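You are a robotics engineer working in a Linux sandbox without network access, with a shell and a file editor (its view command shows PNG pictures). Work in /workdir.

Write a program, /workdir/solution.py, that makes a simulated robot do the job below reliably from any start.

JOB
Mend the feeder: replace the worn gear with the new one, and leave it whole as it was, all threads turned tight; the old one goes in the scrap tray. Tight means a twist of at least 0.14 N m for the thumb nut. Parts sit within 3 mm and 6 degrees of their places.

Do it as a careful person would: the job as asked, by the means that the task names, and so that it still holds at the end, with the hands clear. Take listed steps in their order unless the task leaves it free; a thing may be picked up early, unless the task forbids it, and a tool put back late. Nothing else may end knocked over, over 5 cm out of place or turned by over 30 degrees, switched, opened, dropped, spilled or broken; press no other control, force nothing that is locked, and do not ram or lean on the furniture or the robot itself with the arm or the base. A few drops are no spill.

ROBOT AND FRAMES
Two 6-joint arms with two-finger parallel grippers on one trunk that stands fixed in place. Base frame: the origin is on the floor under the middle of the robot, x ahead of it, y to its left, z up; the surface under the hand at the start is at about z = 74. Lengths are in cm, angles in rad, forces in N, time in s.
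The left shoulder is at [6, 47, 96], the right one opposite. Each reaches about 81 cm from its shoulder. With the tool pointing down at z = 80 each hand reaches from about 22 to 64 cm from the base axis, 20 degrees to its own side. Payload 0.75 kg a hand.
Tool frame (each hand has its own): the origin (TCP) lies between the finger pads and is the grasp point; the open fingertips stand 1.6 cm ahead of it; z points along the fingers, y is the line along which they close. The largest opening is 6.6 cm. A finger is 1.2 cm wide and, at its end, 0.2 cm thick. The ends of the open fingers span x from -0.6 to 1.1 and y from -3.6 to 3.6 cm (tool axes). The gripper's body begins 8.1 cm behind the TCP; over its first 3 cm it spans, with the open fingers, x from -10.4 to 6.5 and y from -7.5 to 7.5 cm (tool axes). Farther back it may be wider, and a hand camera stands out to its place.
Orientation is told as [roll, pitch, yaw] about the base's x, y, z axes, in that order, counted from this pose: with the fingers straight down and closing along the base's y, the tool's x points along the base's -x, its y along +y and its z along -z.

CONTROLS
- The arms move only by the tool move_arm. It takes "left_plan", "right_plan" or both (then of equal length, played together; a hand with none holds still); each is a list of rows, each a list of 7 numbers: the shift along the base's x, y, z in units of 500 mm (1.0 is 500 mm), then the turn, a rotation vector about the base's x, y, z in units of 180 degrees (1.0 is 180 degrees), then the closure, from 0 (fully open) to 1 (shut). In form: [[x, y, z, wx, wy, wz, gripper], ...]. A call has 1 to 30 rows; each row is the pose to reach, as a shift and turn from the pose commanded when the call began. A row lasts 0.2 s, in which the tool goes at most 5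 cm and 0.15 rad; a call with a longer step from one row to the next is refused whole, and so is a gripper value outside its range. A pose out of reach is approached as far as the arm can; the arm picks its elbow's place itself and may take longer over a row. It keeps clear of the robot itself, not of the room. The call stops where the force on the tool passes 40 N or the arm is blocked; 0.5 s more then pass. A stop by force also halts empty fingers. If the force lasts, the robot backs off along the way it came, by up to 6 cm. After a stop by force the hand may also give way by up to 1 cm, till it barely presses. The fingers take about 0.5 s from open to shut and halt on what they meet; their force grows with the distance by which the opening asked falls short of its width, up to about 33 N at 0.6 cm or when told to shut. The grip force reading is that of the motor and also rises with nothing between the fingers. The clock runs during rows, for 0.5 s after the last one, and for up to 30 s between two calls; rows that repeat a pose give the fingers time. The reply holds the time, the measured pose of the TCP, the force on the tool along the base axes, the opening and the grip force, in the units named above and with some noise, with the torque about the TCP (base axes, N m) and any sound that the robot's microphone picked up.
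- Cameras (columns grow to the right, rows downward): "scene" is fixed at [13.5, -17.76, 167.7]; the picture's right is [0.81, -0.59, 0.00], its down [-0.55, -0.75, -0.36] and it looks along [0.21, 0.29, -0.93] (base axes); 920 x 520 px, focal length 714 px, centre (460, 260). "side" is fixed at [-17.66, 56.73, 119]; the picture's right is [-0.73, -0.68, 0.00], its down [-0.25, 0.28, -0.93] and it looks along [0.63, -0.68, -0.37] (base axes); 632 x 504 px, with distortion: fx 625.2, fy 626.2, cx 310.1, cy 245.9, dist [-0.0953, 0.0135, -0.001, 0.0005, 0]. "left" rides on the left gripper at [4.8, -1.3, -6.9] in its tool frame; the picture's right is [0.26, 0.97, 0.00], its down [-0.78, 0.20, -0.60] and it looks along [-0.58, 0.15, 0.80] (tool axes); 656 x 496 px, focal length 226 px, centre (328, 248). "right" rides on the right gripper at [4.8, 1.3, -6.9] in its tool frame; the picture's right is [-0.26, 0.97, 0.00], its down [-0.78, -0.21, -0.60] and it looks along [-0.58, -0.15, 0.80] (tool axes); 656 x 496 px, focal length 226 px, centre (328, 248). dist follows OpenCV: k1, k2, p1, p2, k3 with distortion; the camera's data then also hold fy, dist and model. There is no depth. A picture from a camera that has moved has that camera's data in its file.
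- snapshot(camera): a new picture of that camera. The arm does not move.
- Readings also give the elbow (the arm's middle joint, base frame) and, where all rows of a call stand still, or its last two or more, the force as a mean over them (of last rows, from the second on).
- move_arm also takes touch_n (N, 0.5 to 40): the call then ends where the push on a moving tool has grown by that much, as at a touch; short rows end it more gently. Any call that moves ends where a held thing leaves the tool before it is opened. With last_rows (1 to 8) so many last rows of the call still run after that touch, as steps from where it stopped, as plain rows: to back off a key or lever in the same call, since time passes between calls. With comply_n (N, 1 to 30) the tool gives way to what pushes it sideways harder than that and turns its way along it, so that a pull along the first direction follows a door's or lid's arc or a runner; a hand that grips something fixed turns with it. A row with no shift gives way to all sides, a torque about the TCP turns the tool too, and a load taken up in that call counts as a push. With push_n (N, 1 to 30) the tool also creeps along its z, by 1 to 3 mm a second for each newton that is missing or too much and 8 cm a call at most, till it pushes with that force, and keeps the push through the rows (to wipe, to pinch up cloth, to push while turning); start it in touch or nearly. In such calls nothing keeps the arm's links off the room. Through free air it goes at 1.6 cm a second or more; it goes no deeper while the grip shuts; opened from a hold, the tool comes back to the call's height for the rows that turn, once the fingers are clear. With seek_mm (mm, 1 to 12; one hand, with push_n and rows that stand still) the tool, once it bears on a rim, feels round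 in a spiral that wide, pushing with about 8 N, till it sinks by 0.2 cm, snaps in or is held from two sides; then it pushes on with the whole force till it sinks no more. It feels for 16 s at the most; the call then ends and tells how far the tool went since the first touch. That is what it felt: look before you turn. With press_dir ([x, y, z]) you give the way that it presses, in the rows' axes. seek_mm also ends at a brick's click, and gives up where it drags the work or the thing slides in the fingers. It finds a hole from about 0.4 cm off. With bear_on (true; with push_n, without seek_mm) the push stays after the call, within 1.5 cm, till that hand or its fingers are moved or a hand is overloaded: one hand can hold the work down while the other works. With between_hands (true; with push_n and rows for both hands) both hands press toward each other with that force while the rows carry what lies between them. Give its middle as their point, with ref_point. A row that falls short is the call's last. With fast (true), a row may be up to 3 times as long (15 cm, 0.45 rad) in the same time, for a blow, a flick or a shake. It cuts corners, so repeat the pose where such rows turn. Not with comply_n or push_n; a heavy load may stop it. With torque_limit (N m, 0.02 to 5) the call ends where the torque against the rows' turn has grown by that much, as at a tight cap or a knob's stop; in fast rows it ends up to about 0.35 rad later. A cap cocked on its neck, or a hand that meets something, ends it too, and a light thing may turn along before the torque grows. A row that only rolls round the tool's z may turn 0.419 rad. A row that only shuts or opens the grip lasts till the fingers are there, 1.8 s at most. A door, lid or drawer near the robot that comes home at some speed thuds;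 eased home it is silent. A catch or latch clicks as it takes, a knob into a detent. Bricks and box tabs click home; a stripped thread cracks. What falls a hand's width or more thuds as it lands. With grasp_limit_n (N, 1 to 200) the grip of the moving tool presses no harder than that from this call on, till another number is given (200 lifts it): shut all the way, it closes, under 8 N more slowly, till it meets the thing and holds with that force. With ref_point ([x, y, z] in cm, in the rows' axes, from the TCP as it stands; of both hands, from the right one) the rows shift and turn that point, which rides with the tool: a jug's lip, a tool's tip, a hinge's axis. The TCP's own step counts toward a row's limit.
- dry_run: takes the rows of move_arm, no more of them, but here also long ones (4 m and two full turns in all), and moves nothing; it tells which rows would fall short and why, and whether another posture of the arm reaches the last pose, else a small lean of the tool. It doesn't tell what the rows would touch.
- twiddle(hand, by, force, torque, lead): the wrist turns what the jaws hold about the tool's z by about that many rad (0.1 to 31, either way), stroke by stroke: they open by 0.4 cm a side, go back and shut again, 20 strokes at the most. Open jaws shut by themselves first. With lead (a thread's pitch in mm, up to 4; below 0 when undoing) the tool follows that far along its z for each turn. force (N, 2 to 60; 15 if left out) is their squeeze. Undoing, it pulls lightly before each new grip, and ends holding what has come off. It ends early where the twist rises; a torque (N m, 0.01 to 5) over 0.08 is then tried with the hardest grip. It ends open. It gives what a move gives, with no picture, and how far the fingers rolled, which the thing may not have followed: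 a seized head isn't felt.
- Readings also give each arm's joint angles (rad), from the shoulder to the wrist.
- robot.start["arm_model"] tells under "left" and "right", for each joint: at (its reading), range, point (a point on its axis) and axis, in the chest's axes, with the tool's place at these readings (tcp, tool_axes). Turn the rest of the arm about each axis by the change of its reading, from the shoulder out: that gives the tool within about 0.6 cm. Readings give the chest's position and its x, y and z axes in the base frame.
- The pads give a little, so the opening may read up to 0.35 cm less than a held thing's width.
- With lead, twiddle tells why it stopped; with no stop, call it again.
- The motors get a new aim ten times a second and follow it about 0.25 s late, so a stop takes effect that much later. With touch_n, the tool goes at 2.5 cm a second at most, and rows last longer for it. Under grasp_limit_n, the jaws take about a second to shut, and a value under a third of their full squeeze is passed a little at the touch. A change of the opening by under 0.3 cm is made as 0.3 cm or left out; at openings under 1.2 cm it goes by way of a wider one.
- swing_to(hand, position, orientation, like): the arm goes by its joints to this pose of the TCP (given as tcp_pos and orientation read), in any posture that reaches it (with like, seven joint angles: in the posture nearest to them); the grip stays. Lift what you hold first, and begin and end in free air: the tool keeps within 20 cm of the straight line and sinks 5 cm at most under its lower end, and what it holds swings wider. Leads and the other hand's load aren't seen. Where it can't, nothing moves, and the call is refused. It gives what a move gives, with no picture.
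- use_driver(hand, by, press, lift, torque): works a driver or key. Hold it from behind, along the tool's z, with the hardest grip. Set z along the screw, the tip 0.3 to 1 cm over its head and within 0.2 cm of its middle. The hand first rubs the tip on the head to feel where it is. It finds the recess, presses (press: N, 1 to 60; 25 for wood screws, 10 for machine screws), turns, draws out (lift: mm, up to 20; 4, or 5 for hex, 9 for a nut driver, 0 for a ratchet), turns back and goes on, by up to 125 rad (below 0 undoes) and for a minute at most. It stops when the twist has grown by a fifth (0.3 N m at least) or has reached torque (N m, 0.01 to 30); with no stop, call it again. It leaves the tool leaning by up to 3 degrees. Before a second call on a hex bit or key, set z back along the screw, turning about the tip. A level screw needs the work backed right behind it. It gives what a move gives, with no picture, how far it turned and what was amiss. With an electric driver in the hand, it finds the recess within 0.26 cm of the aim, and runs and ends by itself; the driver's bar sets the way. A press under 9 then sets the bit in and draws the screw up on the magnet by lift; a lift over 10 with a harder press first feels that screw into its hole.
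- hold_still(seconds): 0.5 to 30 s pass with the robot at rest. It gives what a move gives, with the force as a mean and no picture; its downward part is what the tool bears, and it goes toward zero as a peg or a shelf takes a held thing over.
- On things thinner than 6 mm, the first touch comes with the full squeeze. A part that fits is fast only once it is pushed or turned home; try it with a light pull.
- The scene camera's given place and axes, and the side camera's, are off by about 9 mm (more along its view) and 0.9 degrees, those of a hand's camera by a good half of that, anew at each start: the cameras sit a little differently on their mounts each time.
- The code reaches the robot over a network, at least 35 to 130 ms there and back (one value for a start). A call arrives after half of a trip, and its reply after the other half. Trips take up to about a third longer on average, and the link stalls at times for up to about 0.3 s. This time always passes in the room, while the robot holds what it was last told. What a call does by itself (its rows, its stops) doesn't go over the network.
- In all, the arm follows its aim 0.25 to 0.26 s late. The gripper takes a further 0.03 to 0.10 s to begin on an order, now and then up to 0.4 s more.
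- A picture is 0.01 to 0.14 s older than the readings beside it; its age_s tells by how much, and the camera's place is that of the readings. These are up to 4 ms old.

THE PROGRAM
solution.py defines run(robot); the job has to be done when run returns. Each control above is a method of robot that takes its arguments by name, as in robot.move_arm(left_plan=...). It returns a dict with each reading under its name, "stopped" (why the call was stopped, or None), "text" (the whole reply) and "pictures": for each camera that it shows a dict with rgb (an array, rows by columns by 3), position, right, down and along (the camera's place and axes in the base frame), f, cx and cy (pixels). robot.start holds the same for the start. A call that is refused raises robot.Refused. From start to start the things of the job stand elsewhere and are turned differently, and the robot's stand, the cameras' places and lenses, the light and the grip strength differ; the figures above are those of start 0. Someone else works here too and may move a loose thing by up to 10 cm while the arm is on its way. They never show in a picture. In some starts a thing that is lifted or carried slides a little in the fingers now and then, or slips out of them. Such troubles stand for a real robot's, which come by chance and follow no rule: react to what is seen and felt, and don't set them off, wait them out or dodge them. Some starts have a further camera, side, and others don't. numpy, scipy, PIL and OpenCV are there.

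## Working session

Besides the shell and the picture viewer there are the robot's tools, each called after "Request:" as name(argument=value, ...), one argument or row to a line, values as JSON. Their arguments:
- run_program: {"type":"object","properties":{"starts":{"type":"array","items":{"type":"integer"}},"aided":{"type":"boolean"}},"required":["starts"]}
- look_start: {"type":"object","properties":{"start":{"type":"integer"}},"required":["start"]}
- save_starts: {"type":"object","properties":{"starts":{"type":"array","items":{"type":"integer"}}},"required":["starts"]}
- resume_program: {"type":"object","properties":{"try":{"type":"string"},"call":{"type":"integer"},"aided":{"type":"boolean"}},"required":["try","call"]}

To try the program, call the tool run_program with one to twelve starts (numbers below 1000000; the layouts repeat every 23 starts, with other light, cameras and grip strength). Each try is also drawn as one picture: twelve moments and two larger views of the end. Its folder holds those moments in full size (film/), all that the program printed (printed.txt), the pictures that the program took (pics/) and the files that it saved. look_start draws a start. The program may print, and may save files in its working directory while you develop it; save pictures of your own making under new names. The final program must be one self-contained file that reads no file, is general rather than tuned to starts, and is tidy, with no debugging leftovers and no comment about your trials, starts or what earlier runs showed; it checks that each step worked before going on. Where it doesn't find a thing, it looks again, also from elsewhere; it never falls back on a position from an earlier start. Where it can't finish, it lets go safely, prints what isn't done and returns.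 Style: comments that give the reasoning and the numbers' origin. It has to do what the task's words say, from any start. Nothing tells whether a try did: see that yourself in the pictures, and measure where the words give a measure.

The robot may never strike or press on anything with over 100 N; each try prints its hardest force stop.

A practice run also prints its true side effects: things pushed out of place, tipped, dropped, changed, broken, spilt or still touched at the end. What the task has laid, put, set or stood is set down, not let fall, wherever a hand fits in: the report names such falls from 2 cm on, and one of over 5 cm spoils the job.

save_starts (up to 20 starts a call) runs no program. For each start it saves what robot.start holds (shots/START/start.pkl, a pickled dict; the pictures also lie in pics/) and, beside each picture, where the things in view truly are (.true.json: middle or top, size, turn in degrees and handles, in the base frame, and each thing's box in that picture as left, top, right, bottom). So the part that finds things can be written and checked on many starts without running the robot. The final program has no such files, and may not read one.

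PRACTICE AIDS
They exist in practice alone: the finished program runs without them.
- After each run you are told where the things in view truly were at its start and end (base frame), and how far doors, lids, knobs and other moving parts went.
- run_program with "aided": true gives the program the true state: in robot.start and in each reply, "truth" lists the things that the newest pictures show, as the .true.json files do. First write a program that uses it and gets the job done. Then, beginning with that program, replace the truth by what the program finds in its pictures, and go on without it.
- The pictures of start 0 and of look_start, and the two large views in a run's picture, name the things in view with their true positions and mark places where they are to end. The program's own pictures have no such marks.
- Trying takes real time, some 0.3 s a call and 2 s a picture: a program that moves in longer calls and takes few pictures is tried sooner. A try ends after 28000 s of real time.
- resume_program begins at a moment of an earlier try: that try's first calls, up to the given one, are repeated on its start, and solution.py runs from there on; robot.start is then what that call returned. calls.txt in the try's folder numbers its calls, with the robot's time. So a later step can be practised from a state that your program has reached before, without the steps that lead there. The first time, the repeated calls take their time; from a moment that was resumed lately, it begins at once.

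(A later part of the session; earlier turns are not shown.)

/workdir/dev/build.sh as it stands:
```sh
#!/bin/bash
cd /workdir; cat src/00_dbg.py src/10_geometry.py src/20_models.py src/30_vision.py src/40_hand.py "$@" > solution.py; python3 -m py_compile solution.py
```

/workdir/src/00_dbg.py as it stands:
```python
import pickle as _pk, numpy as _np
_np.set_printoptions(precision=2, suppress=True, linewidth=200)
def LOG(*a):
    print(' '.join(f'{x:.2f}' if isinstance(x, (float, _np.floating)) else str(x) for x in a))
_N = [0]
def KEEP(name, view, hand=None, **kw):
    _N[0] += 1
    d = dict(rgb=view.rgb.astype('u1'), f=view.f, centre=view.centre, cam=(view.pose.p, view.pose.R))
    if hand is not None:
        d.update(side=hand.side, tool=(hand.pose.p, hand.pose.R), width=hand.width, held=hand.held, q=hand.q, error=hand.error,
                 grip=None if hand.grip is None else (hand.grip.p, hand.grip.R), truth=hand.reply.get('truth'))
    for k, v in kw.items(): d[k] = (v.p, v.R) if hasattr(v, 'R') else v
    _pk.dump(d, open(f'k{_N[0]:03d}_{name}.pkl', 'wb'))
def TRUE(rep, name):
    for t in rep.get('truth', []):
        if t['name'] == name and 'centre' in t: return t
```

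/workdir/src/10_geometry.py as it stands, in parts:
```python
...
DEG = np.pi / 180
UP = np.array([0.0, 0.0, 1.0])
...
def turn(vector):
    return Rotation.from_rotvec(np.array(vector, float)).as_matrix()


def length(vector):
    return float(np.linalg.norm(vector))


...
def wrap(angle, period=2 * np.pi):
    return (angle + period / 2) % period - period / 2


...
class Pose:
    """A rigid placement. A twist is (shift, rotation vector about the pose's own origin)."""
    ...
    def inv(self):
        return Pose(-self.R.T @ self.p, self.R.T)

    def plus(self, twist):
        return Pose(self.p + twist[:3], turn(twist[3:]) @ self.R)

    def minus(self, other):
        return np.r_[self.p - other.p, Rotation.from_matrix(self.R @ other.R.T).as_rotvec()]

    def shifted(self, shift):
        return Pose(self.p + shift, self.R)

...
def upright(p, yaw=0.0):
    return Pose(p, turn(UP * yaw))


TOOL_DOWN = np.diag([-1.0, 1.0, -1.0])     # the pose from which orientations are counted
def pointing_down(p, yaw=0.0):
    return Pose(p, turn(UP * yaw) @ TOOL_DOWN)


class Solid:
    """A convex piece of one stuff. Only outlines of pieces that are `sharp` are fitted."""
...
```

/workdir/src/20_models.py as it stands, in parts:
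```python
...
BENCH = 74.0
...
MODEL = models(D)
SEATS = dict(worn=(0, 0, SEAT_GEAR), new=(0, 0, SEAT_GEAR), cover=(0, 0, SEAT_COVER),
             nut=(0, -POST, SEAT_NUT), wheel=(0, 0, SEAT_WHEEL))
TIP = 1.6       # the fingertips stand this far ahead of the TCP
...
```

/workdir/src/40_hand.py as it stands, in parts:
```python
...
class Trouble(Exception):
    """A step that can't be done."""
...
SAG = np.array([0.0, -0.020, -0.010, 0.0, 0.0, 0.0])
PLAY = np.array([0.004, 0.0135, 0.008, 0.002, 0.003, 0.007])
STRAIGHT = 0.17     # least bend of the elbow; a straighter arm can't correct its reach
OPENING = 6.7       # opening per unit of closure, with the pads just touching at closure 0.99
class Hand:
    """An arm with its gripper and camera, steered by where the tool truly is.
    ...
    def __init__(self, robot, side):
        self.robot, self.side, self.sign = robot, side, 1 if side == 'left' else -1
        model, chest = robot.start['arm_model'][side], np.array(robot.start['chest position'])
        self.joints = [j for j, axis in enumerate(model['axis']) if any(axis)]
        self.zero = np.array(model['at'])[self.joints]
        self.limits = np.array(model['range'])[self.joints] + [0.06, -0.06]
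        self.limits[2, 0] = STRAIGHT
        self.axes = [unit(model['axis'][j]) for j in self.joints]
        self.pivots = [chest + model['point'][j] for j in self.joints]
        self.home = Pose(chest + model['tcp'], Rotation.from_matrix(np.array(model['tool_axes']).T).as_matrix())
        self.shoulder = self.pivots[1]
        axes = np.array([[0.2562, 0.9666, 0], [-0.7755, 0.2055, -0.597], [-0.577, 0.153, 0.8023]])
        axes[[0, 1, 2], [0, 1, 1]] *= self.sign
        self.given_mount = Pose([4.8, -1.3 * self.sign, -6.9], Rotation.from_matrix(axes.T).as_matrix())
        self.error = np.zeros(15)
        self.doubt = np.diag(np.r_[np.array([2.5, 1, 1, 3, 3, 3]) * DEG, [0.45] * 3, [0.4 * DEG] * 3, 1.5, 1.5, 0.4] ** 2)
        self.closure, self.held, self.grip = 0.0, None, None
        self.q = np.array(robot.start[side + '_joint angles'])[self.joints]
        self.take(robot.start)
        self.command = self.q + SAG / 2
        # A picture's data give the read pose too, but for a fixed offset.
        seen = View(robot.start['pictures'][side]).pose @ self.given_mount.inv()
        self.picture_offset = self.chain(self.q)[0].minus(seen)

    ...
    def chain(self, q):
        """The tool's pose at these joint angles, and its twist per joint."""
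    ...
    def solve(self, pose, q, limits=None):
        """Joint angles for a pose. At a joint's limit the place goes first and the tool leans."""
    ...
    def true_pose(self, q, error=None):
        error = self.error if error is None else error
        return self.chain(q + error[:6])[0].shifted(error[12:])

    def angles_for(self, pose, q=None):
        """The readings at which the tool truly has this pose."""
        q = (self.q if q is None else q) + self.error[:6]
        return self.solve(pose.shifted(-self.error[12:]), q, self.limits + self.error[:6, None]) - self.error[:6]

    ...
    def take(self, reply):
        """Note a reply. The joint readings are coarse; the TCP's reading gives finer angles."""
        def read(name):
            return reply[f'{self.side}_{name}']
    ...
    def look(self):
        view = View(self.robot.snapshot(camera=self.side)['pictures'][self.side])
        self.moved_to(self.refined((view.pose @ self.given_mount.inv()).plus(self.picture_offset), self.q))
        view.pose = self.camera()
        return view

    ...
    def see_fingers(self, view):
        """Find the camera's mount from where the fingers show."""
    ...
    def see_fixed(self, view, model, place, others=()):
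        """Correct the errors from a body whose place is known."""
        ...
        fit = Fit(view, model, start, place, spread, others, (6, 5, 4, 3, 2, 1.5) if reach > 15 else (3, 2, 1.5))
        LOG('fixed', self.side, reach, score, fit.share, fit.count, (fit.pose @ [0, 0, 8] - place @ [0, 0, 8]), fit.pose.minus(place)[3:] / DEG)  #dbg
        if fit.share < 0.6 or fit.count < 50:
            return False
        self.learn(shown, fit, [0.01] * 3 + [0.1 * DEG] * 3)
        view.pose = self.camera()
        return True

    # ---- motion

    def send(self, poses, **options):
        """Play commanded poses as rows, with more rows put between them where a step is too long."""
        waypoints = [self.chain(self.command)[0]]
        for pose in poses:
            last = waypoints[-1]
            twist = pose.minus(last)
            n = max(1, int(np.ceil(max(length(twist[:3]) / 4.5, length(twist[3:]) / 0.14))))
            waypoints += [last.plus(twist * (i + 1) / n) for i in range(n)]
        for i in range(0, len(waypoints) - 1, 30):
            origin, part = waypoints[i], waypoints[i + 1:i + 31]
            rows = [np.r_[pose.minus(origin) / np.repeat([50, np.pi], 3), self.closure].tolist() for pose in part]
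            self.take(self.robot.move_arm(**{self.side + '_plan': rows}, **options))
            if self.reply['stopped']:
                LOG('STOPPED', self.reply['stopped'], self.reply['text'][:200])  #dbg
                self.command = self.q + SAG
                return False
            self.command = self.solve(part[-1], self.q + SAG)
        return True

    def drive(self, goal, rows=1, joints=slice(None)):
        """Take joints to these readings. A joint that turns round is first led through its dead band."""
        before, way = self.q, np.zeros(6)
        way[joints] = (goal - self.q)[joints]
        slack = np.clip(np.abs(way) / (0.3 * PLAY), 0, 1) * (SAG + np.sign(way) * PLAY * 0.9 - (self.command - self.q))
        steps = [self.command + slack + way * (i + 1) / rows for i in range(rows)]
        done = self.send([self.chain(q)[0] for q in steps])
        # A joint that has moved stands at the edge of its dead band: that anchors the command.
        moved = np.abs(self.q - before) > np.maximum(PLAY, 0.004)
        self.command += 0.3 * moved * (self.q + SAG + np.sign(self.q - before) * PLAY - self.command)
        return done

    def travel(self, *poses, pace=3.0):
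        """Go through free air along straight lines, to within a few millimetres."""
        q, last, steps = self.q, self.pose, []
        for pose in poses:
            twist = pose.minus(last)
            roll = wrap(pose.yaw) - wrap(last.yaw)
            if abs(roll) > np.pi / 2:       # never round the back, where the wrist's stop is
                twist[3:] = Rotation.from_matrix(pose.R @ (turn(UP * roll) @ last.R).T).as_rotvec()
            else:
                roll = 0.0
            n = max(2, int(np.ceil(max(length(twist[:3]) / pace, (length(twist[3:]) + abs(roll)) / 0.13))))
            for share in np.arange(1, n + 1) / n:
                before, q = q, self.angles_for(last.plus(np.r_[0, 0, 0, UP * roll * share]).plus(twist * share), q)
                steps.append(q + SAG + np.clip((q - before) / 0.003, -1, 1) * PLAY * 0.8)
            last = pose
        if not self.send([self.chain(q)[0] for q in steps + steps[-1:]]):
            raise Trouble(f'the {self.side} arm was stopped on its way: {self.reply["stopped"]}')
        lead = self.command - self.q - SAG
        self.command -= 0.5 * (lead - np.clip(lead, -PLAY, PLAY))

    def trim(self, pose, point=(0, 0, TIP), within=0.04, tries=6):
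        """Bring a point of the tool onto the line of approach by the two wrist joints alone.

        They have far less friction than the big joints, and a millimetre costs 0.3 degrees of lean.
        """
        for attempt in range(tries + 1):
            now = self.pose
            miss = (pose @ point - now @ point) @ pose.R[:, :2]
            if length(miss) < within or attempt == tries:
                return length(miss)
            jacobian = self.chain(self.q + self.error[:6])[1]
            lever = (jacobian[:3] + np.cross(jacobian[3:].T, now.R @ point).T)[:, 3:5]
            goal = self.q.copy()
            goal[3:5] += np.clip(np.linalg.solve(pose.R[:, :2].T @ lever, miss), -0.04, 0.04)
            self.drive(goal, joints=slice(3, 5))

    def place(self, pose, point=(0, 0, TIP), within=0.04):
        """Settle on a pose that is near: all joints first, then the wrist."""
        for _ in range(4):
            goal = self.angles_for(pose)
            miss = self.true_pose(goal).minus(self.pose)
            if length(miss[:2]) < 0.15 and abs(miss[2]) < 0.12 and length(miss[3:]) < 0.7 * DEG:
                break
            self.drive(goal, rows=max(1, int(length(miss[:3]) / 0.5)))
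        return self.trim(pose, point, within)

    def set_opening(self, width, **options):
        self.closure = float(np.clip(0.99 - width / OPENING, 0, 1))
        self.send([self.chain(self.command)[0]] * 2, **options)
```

```bash
cd /workdir && python3 - <<'EOF'
s=open('src/40_hand.py').read()
i=s.index('    # ---- motion')
s=s[:i]+'''    # ---- motion

    def send(self, commands, **options):
        """Play joint commands as rows, with more rows put between them where a step is too long."""
        waypoints = [self.chain(self.command)[0]]
        for command in commands:
            last = waypoints[-1]
            twist = self.chain(command)[0].minus(last)
            n = max(1, int(np.ceil(max(length(twist[:3]) / 4.5, length(twist[3:]) / 0.14))))
            waypoints += [last.plus(twist * (i + 1) / n) for i in range(n)]
        for i in range(0, len(waypoints) - 1, 30):
            origin, part = waypoints[i], waypoints[i + 1:i + 31]
            rows = [np.r_[pose.minus(origin) / np.repeat([50, np.pi], 3), self.closure].tolist() for pose in part]
            q0 = self.q  #dbg
            self.take(self.robot.move_arm(**{self.side + '_plan': rows}, **options))
            REC(self, q0, commands[-1], options)  #dbg
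            if self.reply['stopped']:
                LOG('STOPPED', self.reply['stopped'])  #dbg
                self.command = self.q.copy()
                return False
        self.command = np.array(commands[-1])
        return True

    def note_edges(self, before):
        """A joint that has just moved freely stands at an edge of its dead band; one that hasn't is within it."""
        way, lead = self.q - before, self.command - self.q
        for j in range(6):
            if abs(way[j]) > CREEP[j]:
                k = int(way[j] > 0)
                change = lead[j] - self.edges[k, j]
                self.edges[k, j] += 0.8 * change
                self.edges[1 - k, j] += 0.4 * change
                self.heading[j] = np.sign(way[j])
        self.edges = np.array([np.minimum(self.edges[0], lead), np.maximum(self.edges[1], lead)])
        middle, half = self.edges.mean(0), np.clip(np.diff(self.edges, axis=0)[0] / 2, 0.5 * PLAY, 1.6 * PLAY)
        self.edges = np.array([middle - half, middle + half])

    def drive(self, way, rows=1, free=True):
        """Turn the joints by `way`. A joint that turns round is first led through its dead band."""
        before, lead = self.q, self.command - self.q
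        edge = np.where(way > 0, self.edges[1], self.edges[0])
        slack = np.where(way == 0, 0, edge - lead)
        slack *= np.where(np.sign(way) == self.heading, 1.0, 0.9)
        done = self.send([self.command + slack + way * (i + 1) / rows for i in range(rows)])
        if done and free:
            self.note_edges(before)
        return done

    def travel(self, *poses, pace=3.0):
        """Go through free air along straight lines, to within a few millimetres."""
        q, last, steps = self.q, self.pose, []
        for pose in poses:
            twist = pose.minus(last)
            roll = wrap(pose.yaw) - wrap(last.yaw)
            if abs(roll) > np.pi / 2:       # never round the back, where the wrist's stop is
                twist[3:] = Rotation.from_matrix(pose.R @ (turn(UP * roll) @ last.R).T).as_rotvec()
            else:
                roll = 0.0
            n = max(2, int(np.ceil(max(length(twist[:3]) / pace, (length(twist[3:]) + abs(roll)) / 0.13))))
            for share in np.arange(1, n + 1) / n:
                before, q = q, self.angles_for(last.plus(np.r_[0, 0, 0, UP * roll * share]).plus(twist * share), q)
                going = np.clip((q - before) / 0.003, -1, 1)
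                steps.append(q + self.edges.mean(0) + 0.7 * going * PLAY)
            last = pose
        if not self.send(steps + steps[-1:]):
            raise Trouble(f'the {self.side} arm was stopped on its way: {self.reply["stopped"]}')
        self.heading = np.sign(going)
        lead = self.command - self.q
        self.edges += lead - np.clip(lead, *self.edges)

    def wrist_way(self, pose, point, q):
        """The turn of the two wrist joints that brings a point of the tool onto the line of approach.

        They have far less friction than the big joints, and a millimetre costs 0.3 degrees of lean.
        """
        at = self.true_pose(q)
        miss = (pose @ point - at @ point) @ pose.R[:, :2]
        jacobian = self.chain(q + self.error[:6])[1]
        lever = (jacobian[:3] + np.cross(jacobian[3:].T, at.R @ point).T)[:, 3:5]
        return np.r_[0, 0, 0, np.clip(np.linalg.solve(pose.R[:, :2].T @ lever, miss), -0.04, 0.04), 0]

    def step(self, pose, point=(0, 0, TIP), free=True):
        """One short move toward a pose. No big joint turns round for a trifle: the wrist makes up for it."""
        way = self.angles_for(pose) - self.q
        levers = np.linalg.norm(self.chain(self.q)[1][:3], axis=0)
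        for j in range(3):
            if np.sign(way[j]) != self.heading[j] and abs(way[j]) * levers[j] < 0.12:
                way[j] = 0
        way[5] *= abs(way[5]) > 0.005
        way += self.wrist_way(pose, point, self.q + way)
        return self.drive(way, max(1, int(length(pose.p - self.pose.p) / 0.5)), free)

    def aside(self, pose, point):
        return length((pose @ point - self.pose @ point) @ pose.R[:, :2])

    def place(self, pose, point=(0, 0, TIP), within=0.04):
        """Settle on a pose that is near: all joints first, then the wrist alone."""
        for _ in range(6):
            miss = self.true_pose(self.angles_for(pose)).minus(self.pose)
            if length(miss[:2]) < 0.15 and abs(miss[2]) < 0.13 and length(miss[3:]) < 0.8 * DEG:
                break
            self.step(pose, point)
        for _ in range(6):
            if self.aside(pose, point) < within:
                break
            self.drive(self.wrist_way(pose, point, self.q))
        return self.aside(pose, point)

    def set_opening(self, width, **options):
        self.closure = float(np.clip(0.99 - width / OPENING, 0, 1))
        self.send([self.command] * 2, **options)

    def roll(self, angle, **options):
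        """Turn the last joint alone."""
        n = int(np.ceil(abs(angle) / 0.4))
        rows = [[0, 0, 0, *(self.chain(self.command)[1][3:, 5] * angle * (i + 1) / n / np.pi), self.closure] for i in range(n)]
        q0 = self.q  #dbg
        self.take(self.robot.move_arm(**{self.side + '_plan': rows}, **options))
        self.command = self.q.copy() if self.reply['stopped'] else self.command + [0, 0, 0, 0, 0, angle]
        REC(self, q0, self.command, options)  #dbg
'''
s=s.replace("        self.command = self.q + SAG / 2\n","        self.command, self.heading = self.q + SAG / 2, np.zeros(6)\n        self.edges = np.array([SAG - PLAY, SAG + PLAY])\n")
s=s.replace("STRAIGHT = 0.17","CREEP = np.array([0.001, 0.0015, 0.002, 0.0008, 0.0008, 0.003])     # less than this isn't a move\nSTRAIGHT = 0.17")
open('src/40_hand.py','w').write(s)
open('src/00_dbg.py','a').write('''_REC = []
def REC(hand, q0, command, options):
    _REC.append(dict(t=hand.reply['time_s'], side=hand.side, q0=q0, q=hand.q, command=_np.array(command), F=hand.force, T=hand.torque, J=hand.chain(hand.q)[1],
                     edges=hand.edges.copy(), options=options, stopped=hand.reply['stopped'], w=hand.width, p=hand.pose.p))
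def DUMP():
    _pk.dump(_REC, open('rec.pkl', 'wb'))
''')
EOF
cat > dev/e6.py <<'EOF'

NAMES=dict(wheel='feed wheel',nut='thumb nut',cover='feeder cover',worn='worn gear',new='new gear')
def run(robot):
    try: run1(robot)
    finally: DUMP()
def run1(robot):
    c=np.array(TRUE(robot.start,'feed wheel')['centre']); F=upright([c[0],c[1],BENCH])
    side='left' if c[1]>2 else 'right'
    H=Hand(robot,side); O=Hand(robot,'right' if side=='left' else 'left')
    O.travel(pointing_down([28,O.sign*45,100])); H.take(O.reply)
    on=['worn','cover','nut','wheel']
    def model():
        M=list(MODEL['frame'])
        for n in on:
            M+=[Solid(s.stuff,s.points+SEATS[n],s.sharp and n=='cover') for s in MODEL[n] if isinstance(s,Solid)]
        return M
    def see(tag,part=None):
        v=H.look(); H.see_fixed(v,model(),F); KEEP(tag,v,H,on=list(on),F=F)
        return v
    def st(tag):
        LOG(tag,'t',H.reply['time_s'],'p',H.pose.p-F.p,'lean',H.pose.R[:2,2]/DEG,'F',H.force,'T',H.torque,'w',H.width,H.squeeze,'lead',(H.command-H.q)*1000,[l for l in H.reply['text'].split('\n') if not l.startswith(('left','right','chest','time'))])
    def tr(n):
        t=TRUE(robot.snapshot(camera=side),NAMES[n]); LOG('   true',n,t and (np.array(t['centre'])-F.p,t['yaw'],t['tilt']))
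    H.travel(pointing_down(F@[-6,0,18])); v=H.look(); H.see_fingers(v); H.see_fixed(v,model(),F)
    H.set_opening(3.0); v=H.look(); H.see_fingers(v); H.set_opening(5)
    H.travel(pointing_down(F@[-4,0,13])); see('c1')
    Y=-np.pi/2
    H.travel(pointing_down(F@[0,0,15],Y)); see('c2')
    def down(p,yaw,step=0.35):
        for i in range(20):
            if H.pose.p[2]<p[2]+0.08: break
            z=max(H.pose.p[2]-step,p[2]); T=pointing_down([p[0],p[1],z],yaw)
            H.step(T); st(f'  dn{z-BENCH:.2f}')
            if H.force[2]>7: break
    def up(dz,step=0.4):
        T=H.pose; T=pointing_down(T@[0,0,TIP]+UP*TIP,T.yaw)
        for i in range(25):
            if H.pose.p[2]>T.p[2]+dz: break
            H.step(T.shifted(UP*(H.pose.p[2]+step-T.p[2]))); st('  up')
    def park(n,xy,tipz):
        p=F@[xy[0],xy[1],tipz+TIP]
        H.travel(pointing_down([*H.pose.p[:2],BENCH+14],H.pose.yaw),pointing_down([*p[:2],BENCH+14],Y),pointing_down(p+1.2*UP,Y)); see(n+'_over')
        H.place(pointing_down(p+UP,Y)); down(p-0.05*UP,Y); tr(n)
        H.set_opening(H.width+1.2); H.held=None; see(n+'_set'); tr(n)
        H.travel(pointing_down(p+3*UP,Y)); see(n+'_3'); H.travel(pointing_down(p+7*UP,Y)); see(n+'_7'); H.travel(pointing_down([*p[:2],BENCH+15],Y))
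    def grab(n,tipz,opening,Y=Y):
        p=F@(np.array(SEATS[n])+UP*(tipz+TIP)); H.set_opening(opening)
        H.travel(pointing_down([*p[:2],BENCH+14],Y),pointing_down(p+2.2*UP,Y)); see(n+'_a')
        LOG('place',H.place(pointing_down(p+1.6*UP,Y))); see(n+'_b'); down(p,Y); LOG('trim',H.place(pointing_down(p,Y))); see(n+'_c')
        return p
    def took(n):
        H.held=n; H.grip=H.pose.inv()@F@Pose(SEATS[n]); on.remove(n)
    def lead_for(force):
        J=H.chain(H.q)[1]
        return (J[:3].T@np.array(force)/100)/np.array([200,200,200,40,10,10])
    spots=SPOTS
    grab('wheel',0.15,4.4); H.set_opening(-1); st('shut'); took('wheel'); see('wheel_d')
    T=H.pose; c0=H.chain(H.command)[0]
    for i in range(30):
        H.send([H.solve(c0.shifted(UP*0.3*(i+1)),H.command)]); st('  pull')
        if H.pose.p[2]-T.p[2]>0.2: break
    tr('wheel'); up(1.5); tr('wheel'); see('wheel_e'); park('wheel',spots[0],0.15)
    p=grab('nut',0.35,3.2)
    off=False
    for k in range(20):
        H.set_opening(-1); st('shut'); z0=H.pose.p[2]
        if k==0:
            for i in range(12): H.roll(0.008); st('   r')
        H.roll(2.9); st('rolled'); tr('nut')
        c=H.command.copy(); c0=H.chain(c)[0]
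        for i in range(8):
            H.send([H.solve(c0.shifted(UP*0.4*(i+1)),c)]); st('  test')
            if H.pose.p[2]-z0>0.45: off=True; break
            if H.force[2]<-9: break
        if off: break
        H.send([c]); H.set_opening(3.2); st('open'); H.roll(-2.9); 
        t=TRUE(robot.snapshot(camera=side),NAMES['nut']); 
        H.place(pointing_down([*p[:2],t['centre'][2]-0.7+0.35+TIP],Y)); st('placed')
    t=TRUE(robot.snapshot(camera=side),NAMES['nut'])
    took('nut'); H.grip=H.pose.inv()@Pose(np.array(t['centre'])-0.7*UP); see('nut_d'); up(1.0); tr('nut'); see('nut_e')
    tipz=(H.pose@[0,0,TIP]-(H.pose@H.grip).p)[2]; park('nut',spots[1],tipz)
    grab('cover',0.12,4.8); H.set_opening(-1); st('shut'); took('cover'); see('cover_d'); up(3.0); tr('cover'); see('cover_e'); park('cover',spots[2],0.12)
    H.travel(pointing_down(F@[-5,0,13])); see('open0')
    grab('worn',1.05,3.0); H.set_opening(-1); st('shut'); took('worn'); see('worn_d'); up(5.2); tr('worn'); see('worn_e'); park('worn',spots[3],1.05)
    H.set_opening(6.6)
    for i,(p,yaw,pitch) in enumerate([((0,0,14),-90,0),((0,0,13),-45,0),((-3,0,13),0,0),((-6,0,9),0,-20),((-5,5,10),-45,-15),((-5,-5,10),45,-15),((0,0,13),90,0)]):
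        H.travel(pointing_down(F@[p[0],p[1],14],yaw*DEG)); H.travel(Pose(F@p,turn(UP*yaw*DEG)@turn([0,pitch*DEG,0])@TOOL_DOWN)); see(f'bare{i}')
    H.travel(pointing_down([28,H.sign*45,100])); robot.snapshot(camera='scene')
SPOTS=[(-10,-3),(-9,3),(0,12),(-15,-1)]
EOF
dev/build.sh dev/e6.py
```

```text
(no output)
```

Request:
run_program(
  starts=[6],
  aided=true,
)

```text
start 6: the program ran to its end; ended at 429 s after 472 calls; force stops 0; side effects: none; picture: runs/008_start6/film.png
truly, at the start (base frame, cm): new gear middle [31.1, 19.7, 75.4], turned -78.0 degrees; feeder cover middle [46.0, 10.0, 81.6], turned -90.0 degrees; thumb nut middle [46.0, 6.7, 82.7], turned -90.0 degrees; feed wheel middle [46.0, 10.0, 83.2], turned -90.0 degrees; worn gear middle [46.0, 10.0, 80.0], turned -90.0 degrees; scrap tray top [44.4, -4.7, 74.4], turned -63.0 degrees; scrap tray middle [44.4, -4.7, 75.1], turned -63.0 degrees; spares dish middle [31.1, 19.7, 74.6], turned -78.0 degrees; blue fuse middle [42.5, 40.2, 75.8], turned -90.0 degrees; terminal block middle [48.0, 40.2, 75.8], turned -90.0 degrees; red fuse middle [42.5, 45.8, 75.8], turned -90.0 degrees; module stand middle [48.0, 43.0, 74.7], turned -90.0 degrees; terminal block middle [48.0, 45.8, 75.8], turned -90.0 degrees; memory card middle [53.5, 43.0, 76.2], turned -90.0 degrees; feeder leaflet middle [71.9, 10.8, 87.3], turned -89.0 degrees
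truly, at the end (base frame, cm): new gear middle [31.1, 19.7, 75.4], turned -78.0 degrees; feeder cover middle [45.9, 21.9, 74.4], turned -90.0 degrees; thumb nut middle [37.1, 13.1, 74.7], turned 113.0 degrees; feed wheel middle [35.9, 7.2, 74.8], turned -90.0 degrees; worn gear middle [31.0, 9.0, 75.0], turned -90.0 degrees; scrap tray top [44.4, -4.7, 74.4], turned -63.0 degrees; red fuse middle [42.5, 45.8, 75.8], turned -90.0 degrees; blue fuse middle [42.5, 40.2, 75.8], turned -90.0 degrees; terminal block middle [48.0, 45.8, 75.8], turned -90.0 degrees; terminal block middle [48.0, 40.2, 75.8], turned -90.0 degrees; fan bridge middle [32.0, 64.0, 74.7], turned -87.0 degrees; module stand middle [48.0, 43.0, 74.7], turned -90.0 degrees; memory card middle [53.5, 43.0, 76.2], turned -90.0 degrees; spares dish middle [31.1, 19.7, 74.6], turned -78.0 degrees; printer controller middle [48.5, 64.0, 76.5], turned -90.0 degrees
T [-0.03 -0.04 -0.08] w 1.49 32.90 lead [  7.22 -48.88  -1.95  -0.98 -16.81   5.37] []
  up t 376.60 p [ 0.06 -0.09 10.66] lean [0.07 0.06] F [-0.1  1.7 -5.9] T [-0.07 -0.07 -0.09] w 1.49 32.90 lead [  7.59 -48.22  -0.84  -1.33 -18.72   5.72] []
  up t 377.40 p [ 0.05 -0.07 10.93] lean [-0.03  0.17] F [ 0.3  1.8 -5.8] T [-0.04 -0.08 -0.11] w 1.49 32.70 lead [  7.63 -51.3   -0.22   0.09 -18.09   5.63] []
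  up t 378.20 p [ 0.04 -0.05 11.46] lean [ 0.06 -0.12] F [10.6 -7.9 -2.9] T [0.23 0.17 0.  ] w 1.49 32.90 lead [  8.8  -46.45  -5.27  -1.81 -15.7    5.5 ] []
  up t 379.20 p [ 0.1  -0.2  12.13] lean [ 0.44 -0.73] F [ 0.9  0.3 -4.8] T [ 0.02 -0.02 -0.06] w 1.49 33.00 lead [  8.81 -36.89 -15.84  -3.27  -1.53   4.53] []
  up t 380.00 p [ 0.14 -0.2  12.86] lean [ 0.17 -0.43] F [-10.6   9.4  -1. ] T [-0.13  0.    0.08] w 1.49 33.80 lead [  8.87 -11.43  -9.45  -8.54  -4.97   4.15] []
   true worn (array([ 0.1, -0.2, 11.3]), -90.0, 1)
fixed left 6 0.94 0.98 211 [ 0.    0.   -0.02] [ 0.14 -0.11  0.03]
fixed left 6 0.94 0.86 166 [ 0.02 -0.04  0.04] [0.23 0.31 0.26]
  dn3.49 t 390.20 p [-14.86  -0.96   3.62] lean [-0.12 -0.06] F [ 0.7 -0.6  1.9] T [0.03 0.09 0.06] w 1.49 33.10 lead [  8.32  -6.73   7.17 -11.45 -11.34   9.84] []
  dn3.27 t 391.00 p [-15.03  -0.92   3.2 ] lean [-0.11  0.16] F [ 1.3 -0.3  2.2] T [0.06 0.11 0.02] w 1.49 33.20 lead [  8.82  -7.55   6.41 -11.45 -12.98   9.57] []
  dn2.85 t 391.80 p [-14.98  -1.     2.85] lean [0.19 0.04] F [ 0.6 -0.9  2.6] T [ 0.05  0.13 -0.02] w 1.49 33.00 lead [  7.77  -7.03   5.86  -7.43 -11.67  11.58] []
  dn2.60 t 392.60 p [-15.01  -1.03   2.61] lean [0.19 0.04] F [0.4 0.5 5.5] T [ 0.04  0.13 -0.03] w 1.49 33.20 lead [  7.01  -6.77   6.3   -5.13 -11.91  10.83] []
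   true worn (array([-15.,  -1.,   1.]), -90.0, 0)
fixed left 6 0.89 0.91 102 [ 0.   -0.   -0.01] [-0.28 -0.2  -0.12]
   true worn (array([-15.,  -1.,   1.]), -90.0, 0)
fixed left 6 0.89 0.84 176 [ 0.03 -0.01 -0.04] [ 0.18  0.25 -0.02]
fixed left 6 0.87 0.92 270 [ 0.01 -0.02 -0.01] [-0.06 -0.15 -0.08]
fixed left 6 0.89 0.98 244 [-0.02  0.01 -0.03] [ 0.06 -0.22  0.12]
fixed left 6 0.88 0.99 216 [-0.01  0.01 -0.01] [ 0.07 -0.26  0.07]
fixed left 6 0.77 0.97 187 [ 0.02  0.01 -0.06] [0.09 0.24 0.18]
fixed left 6 0.89 0.99 211 [-0.01  0.05  0.06] [-0.08  0.01  0.05]
fixed left 6 0.80 0.96 205 [ 0.02 -0.03 -0.  ] [-0.1  -0.    0.06]
fixed left 6 0.80 0.98 189 [-0.04  0.   -0.03] [ 0.08 -0.08 -0.05]
fixed left 6 0.84 0.98 189 [-0.03  0.01  0.03] [-0.17  0.    0.01]
```

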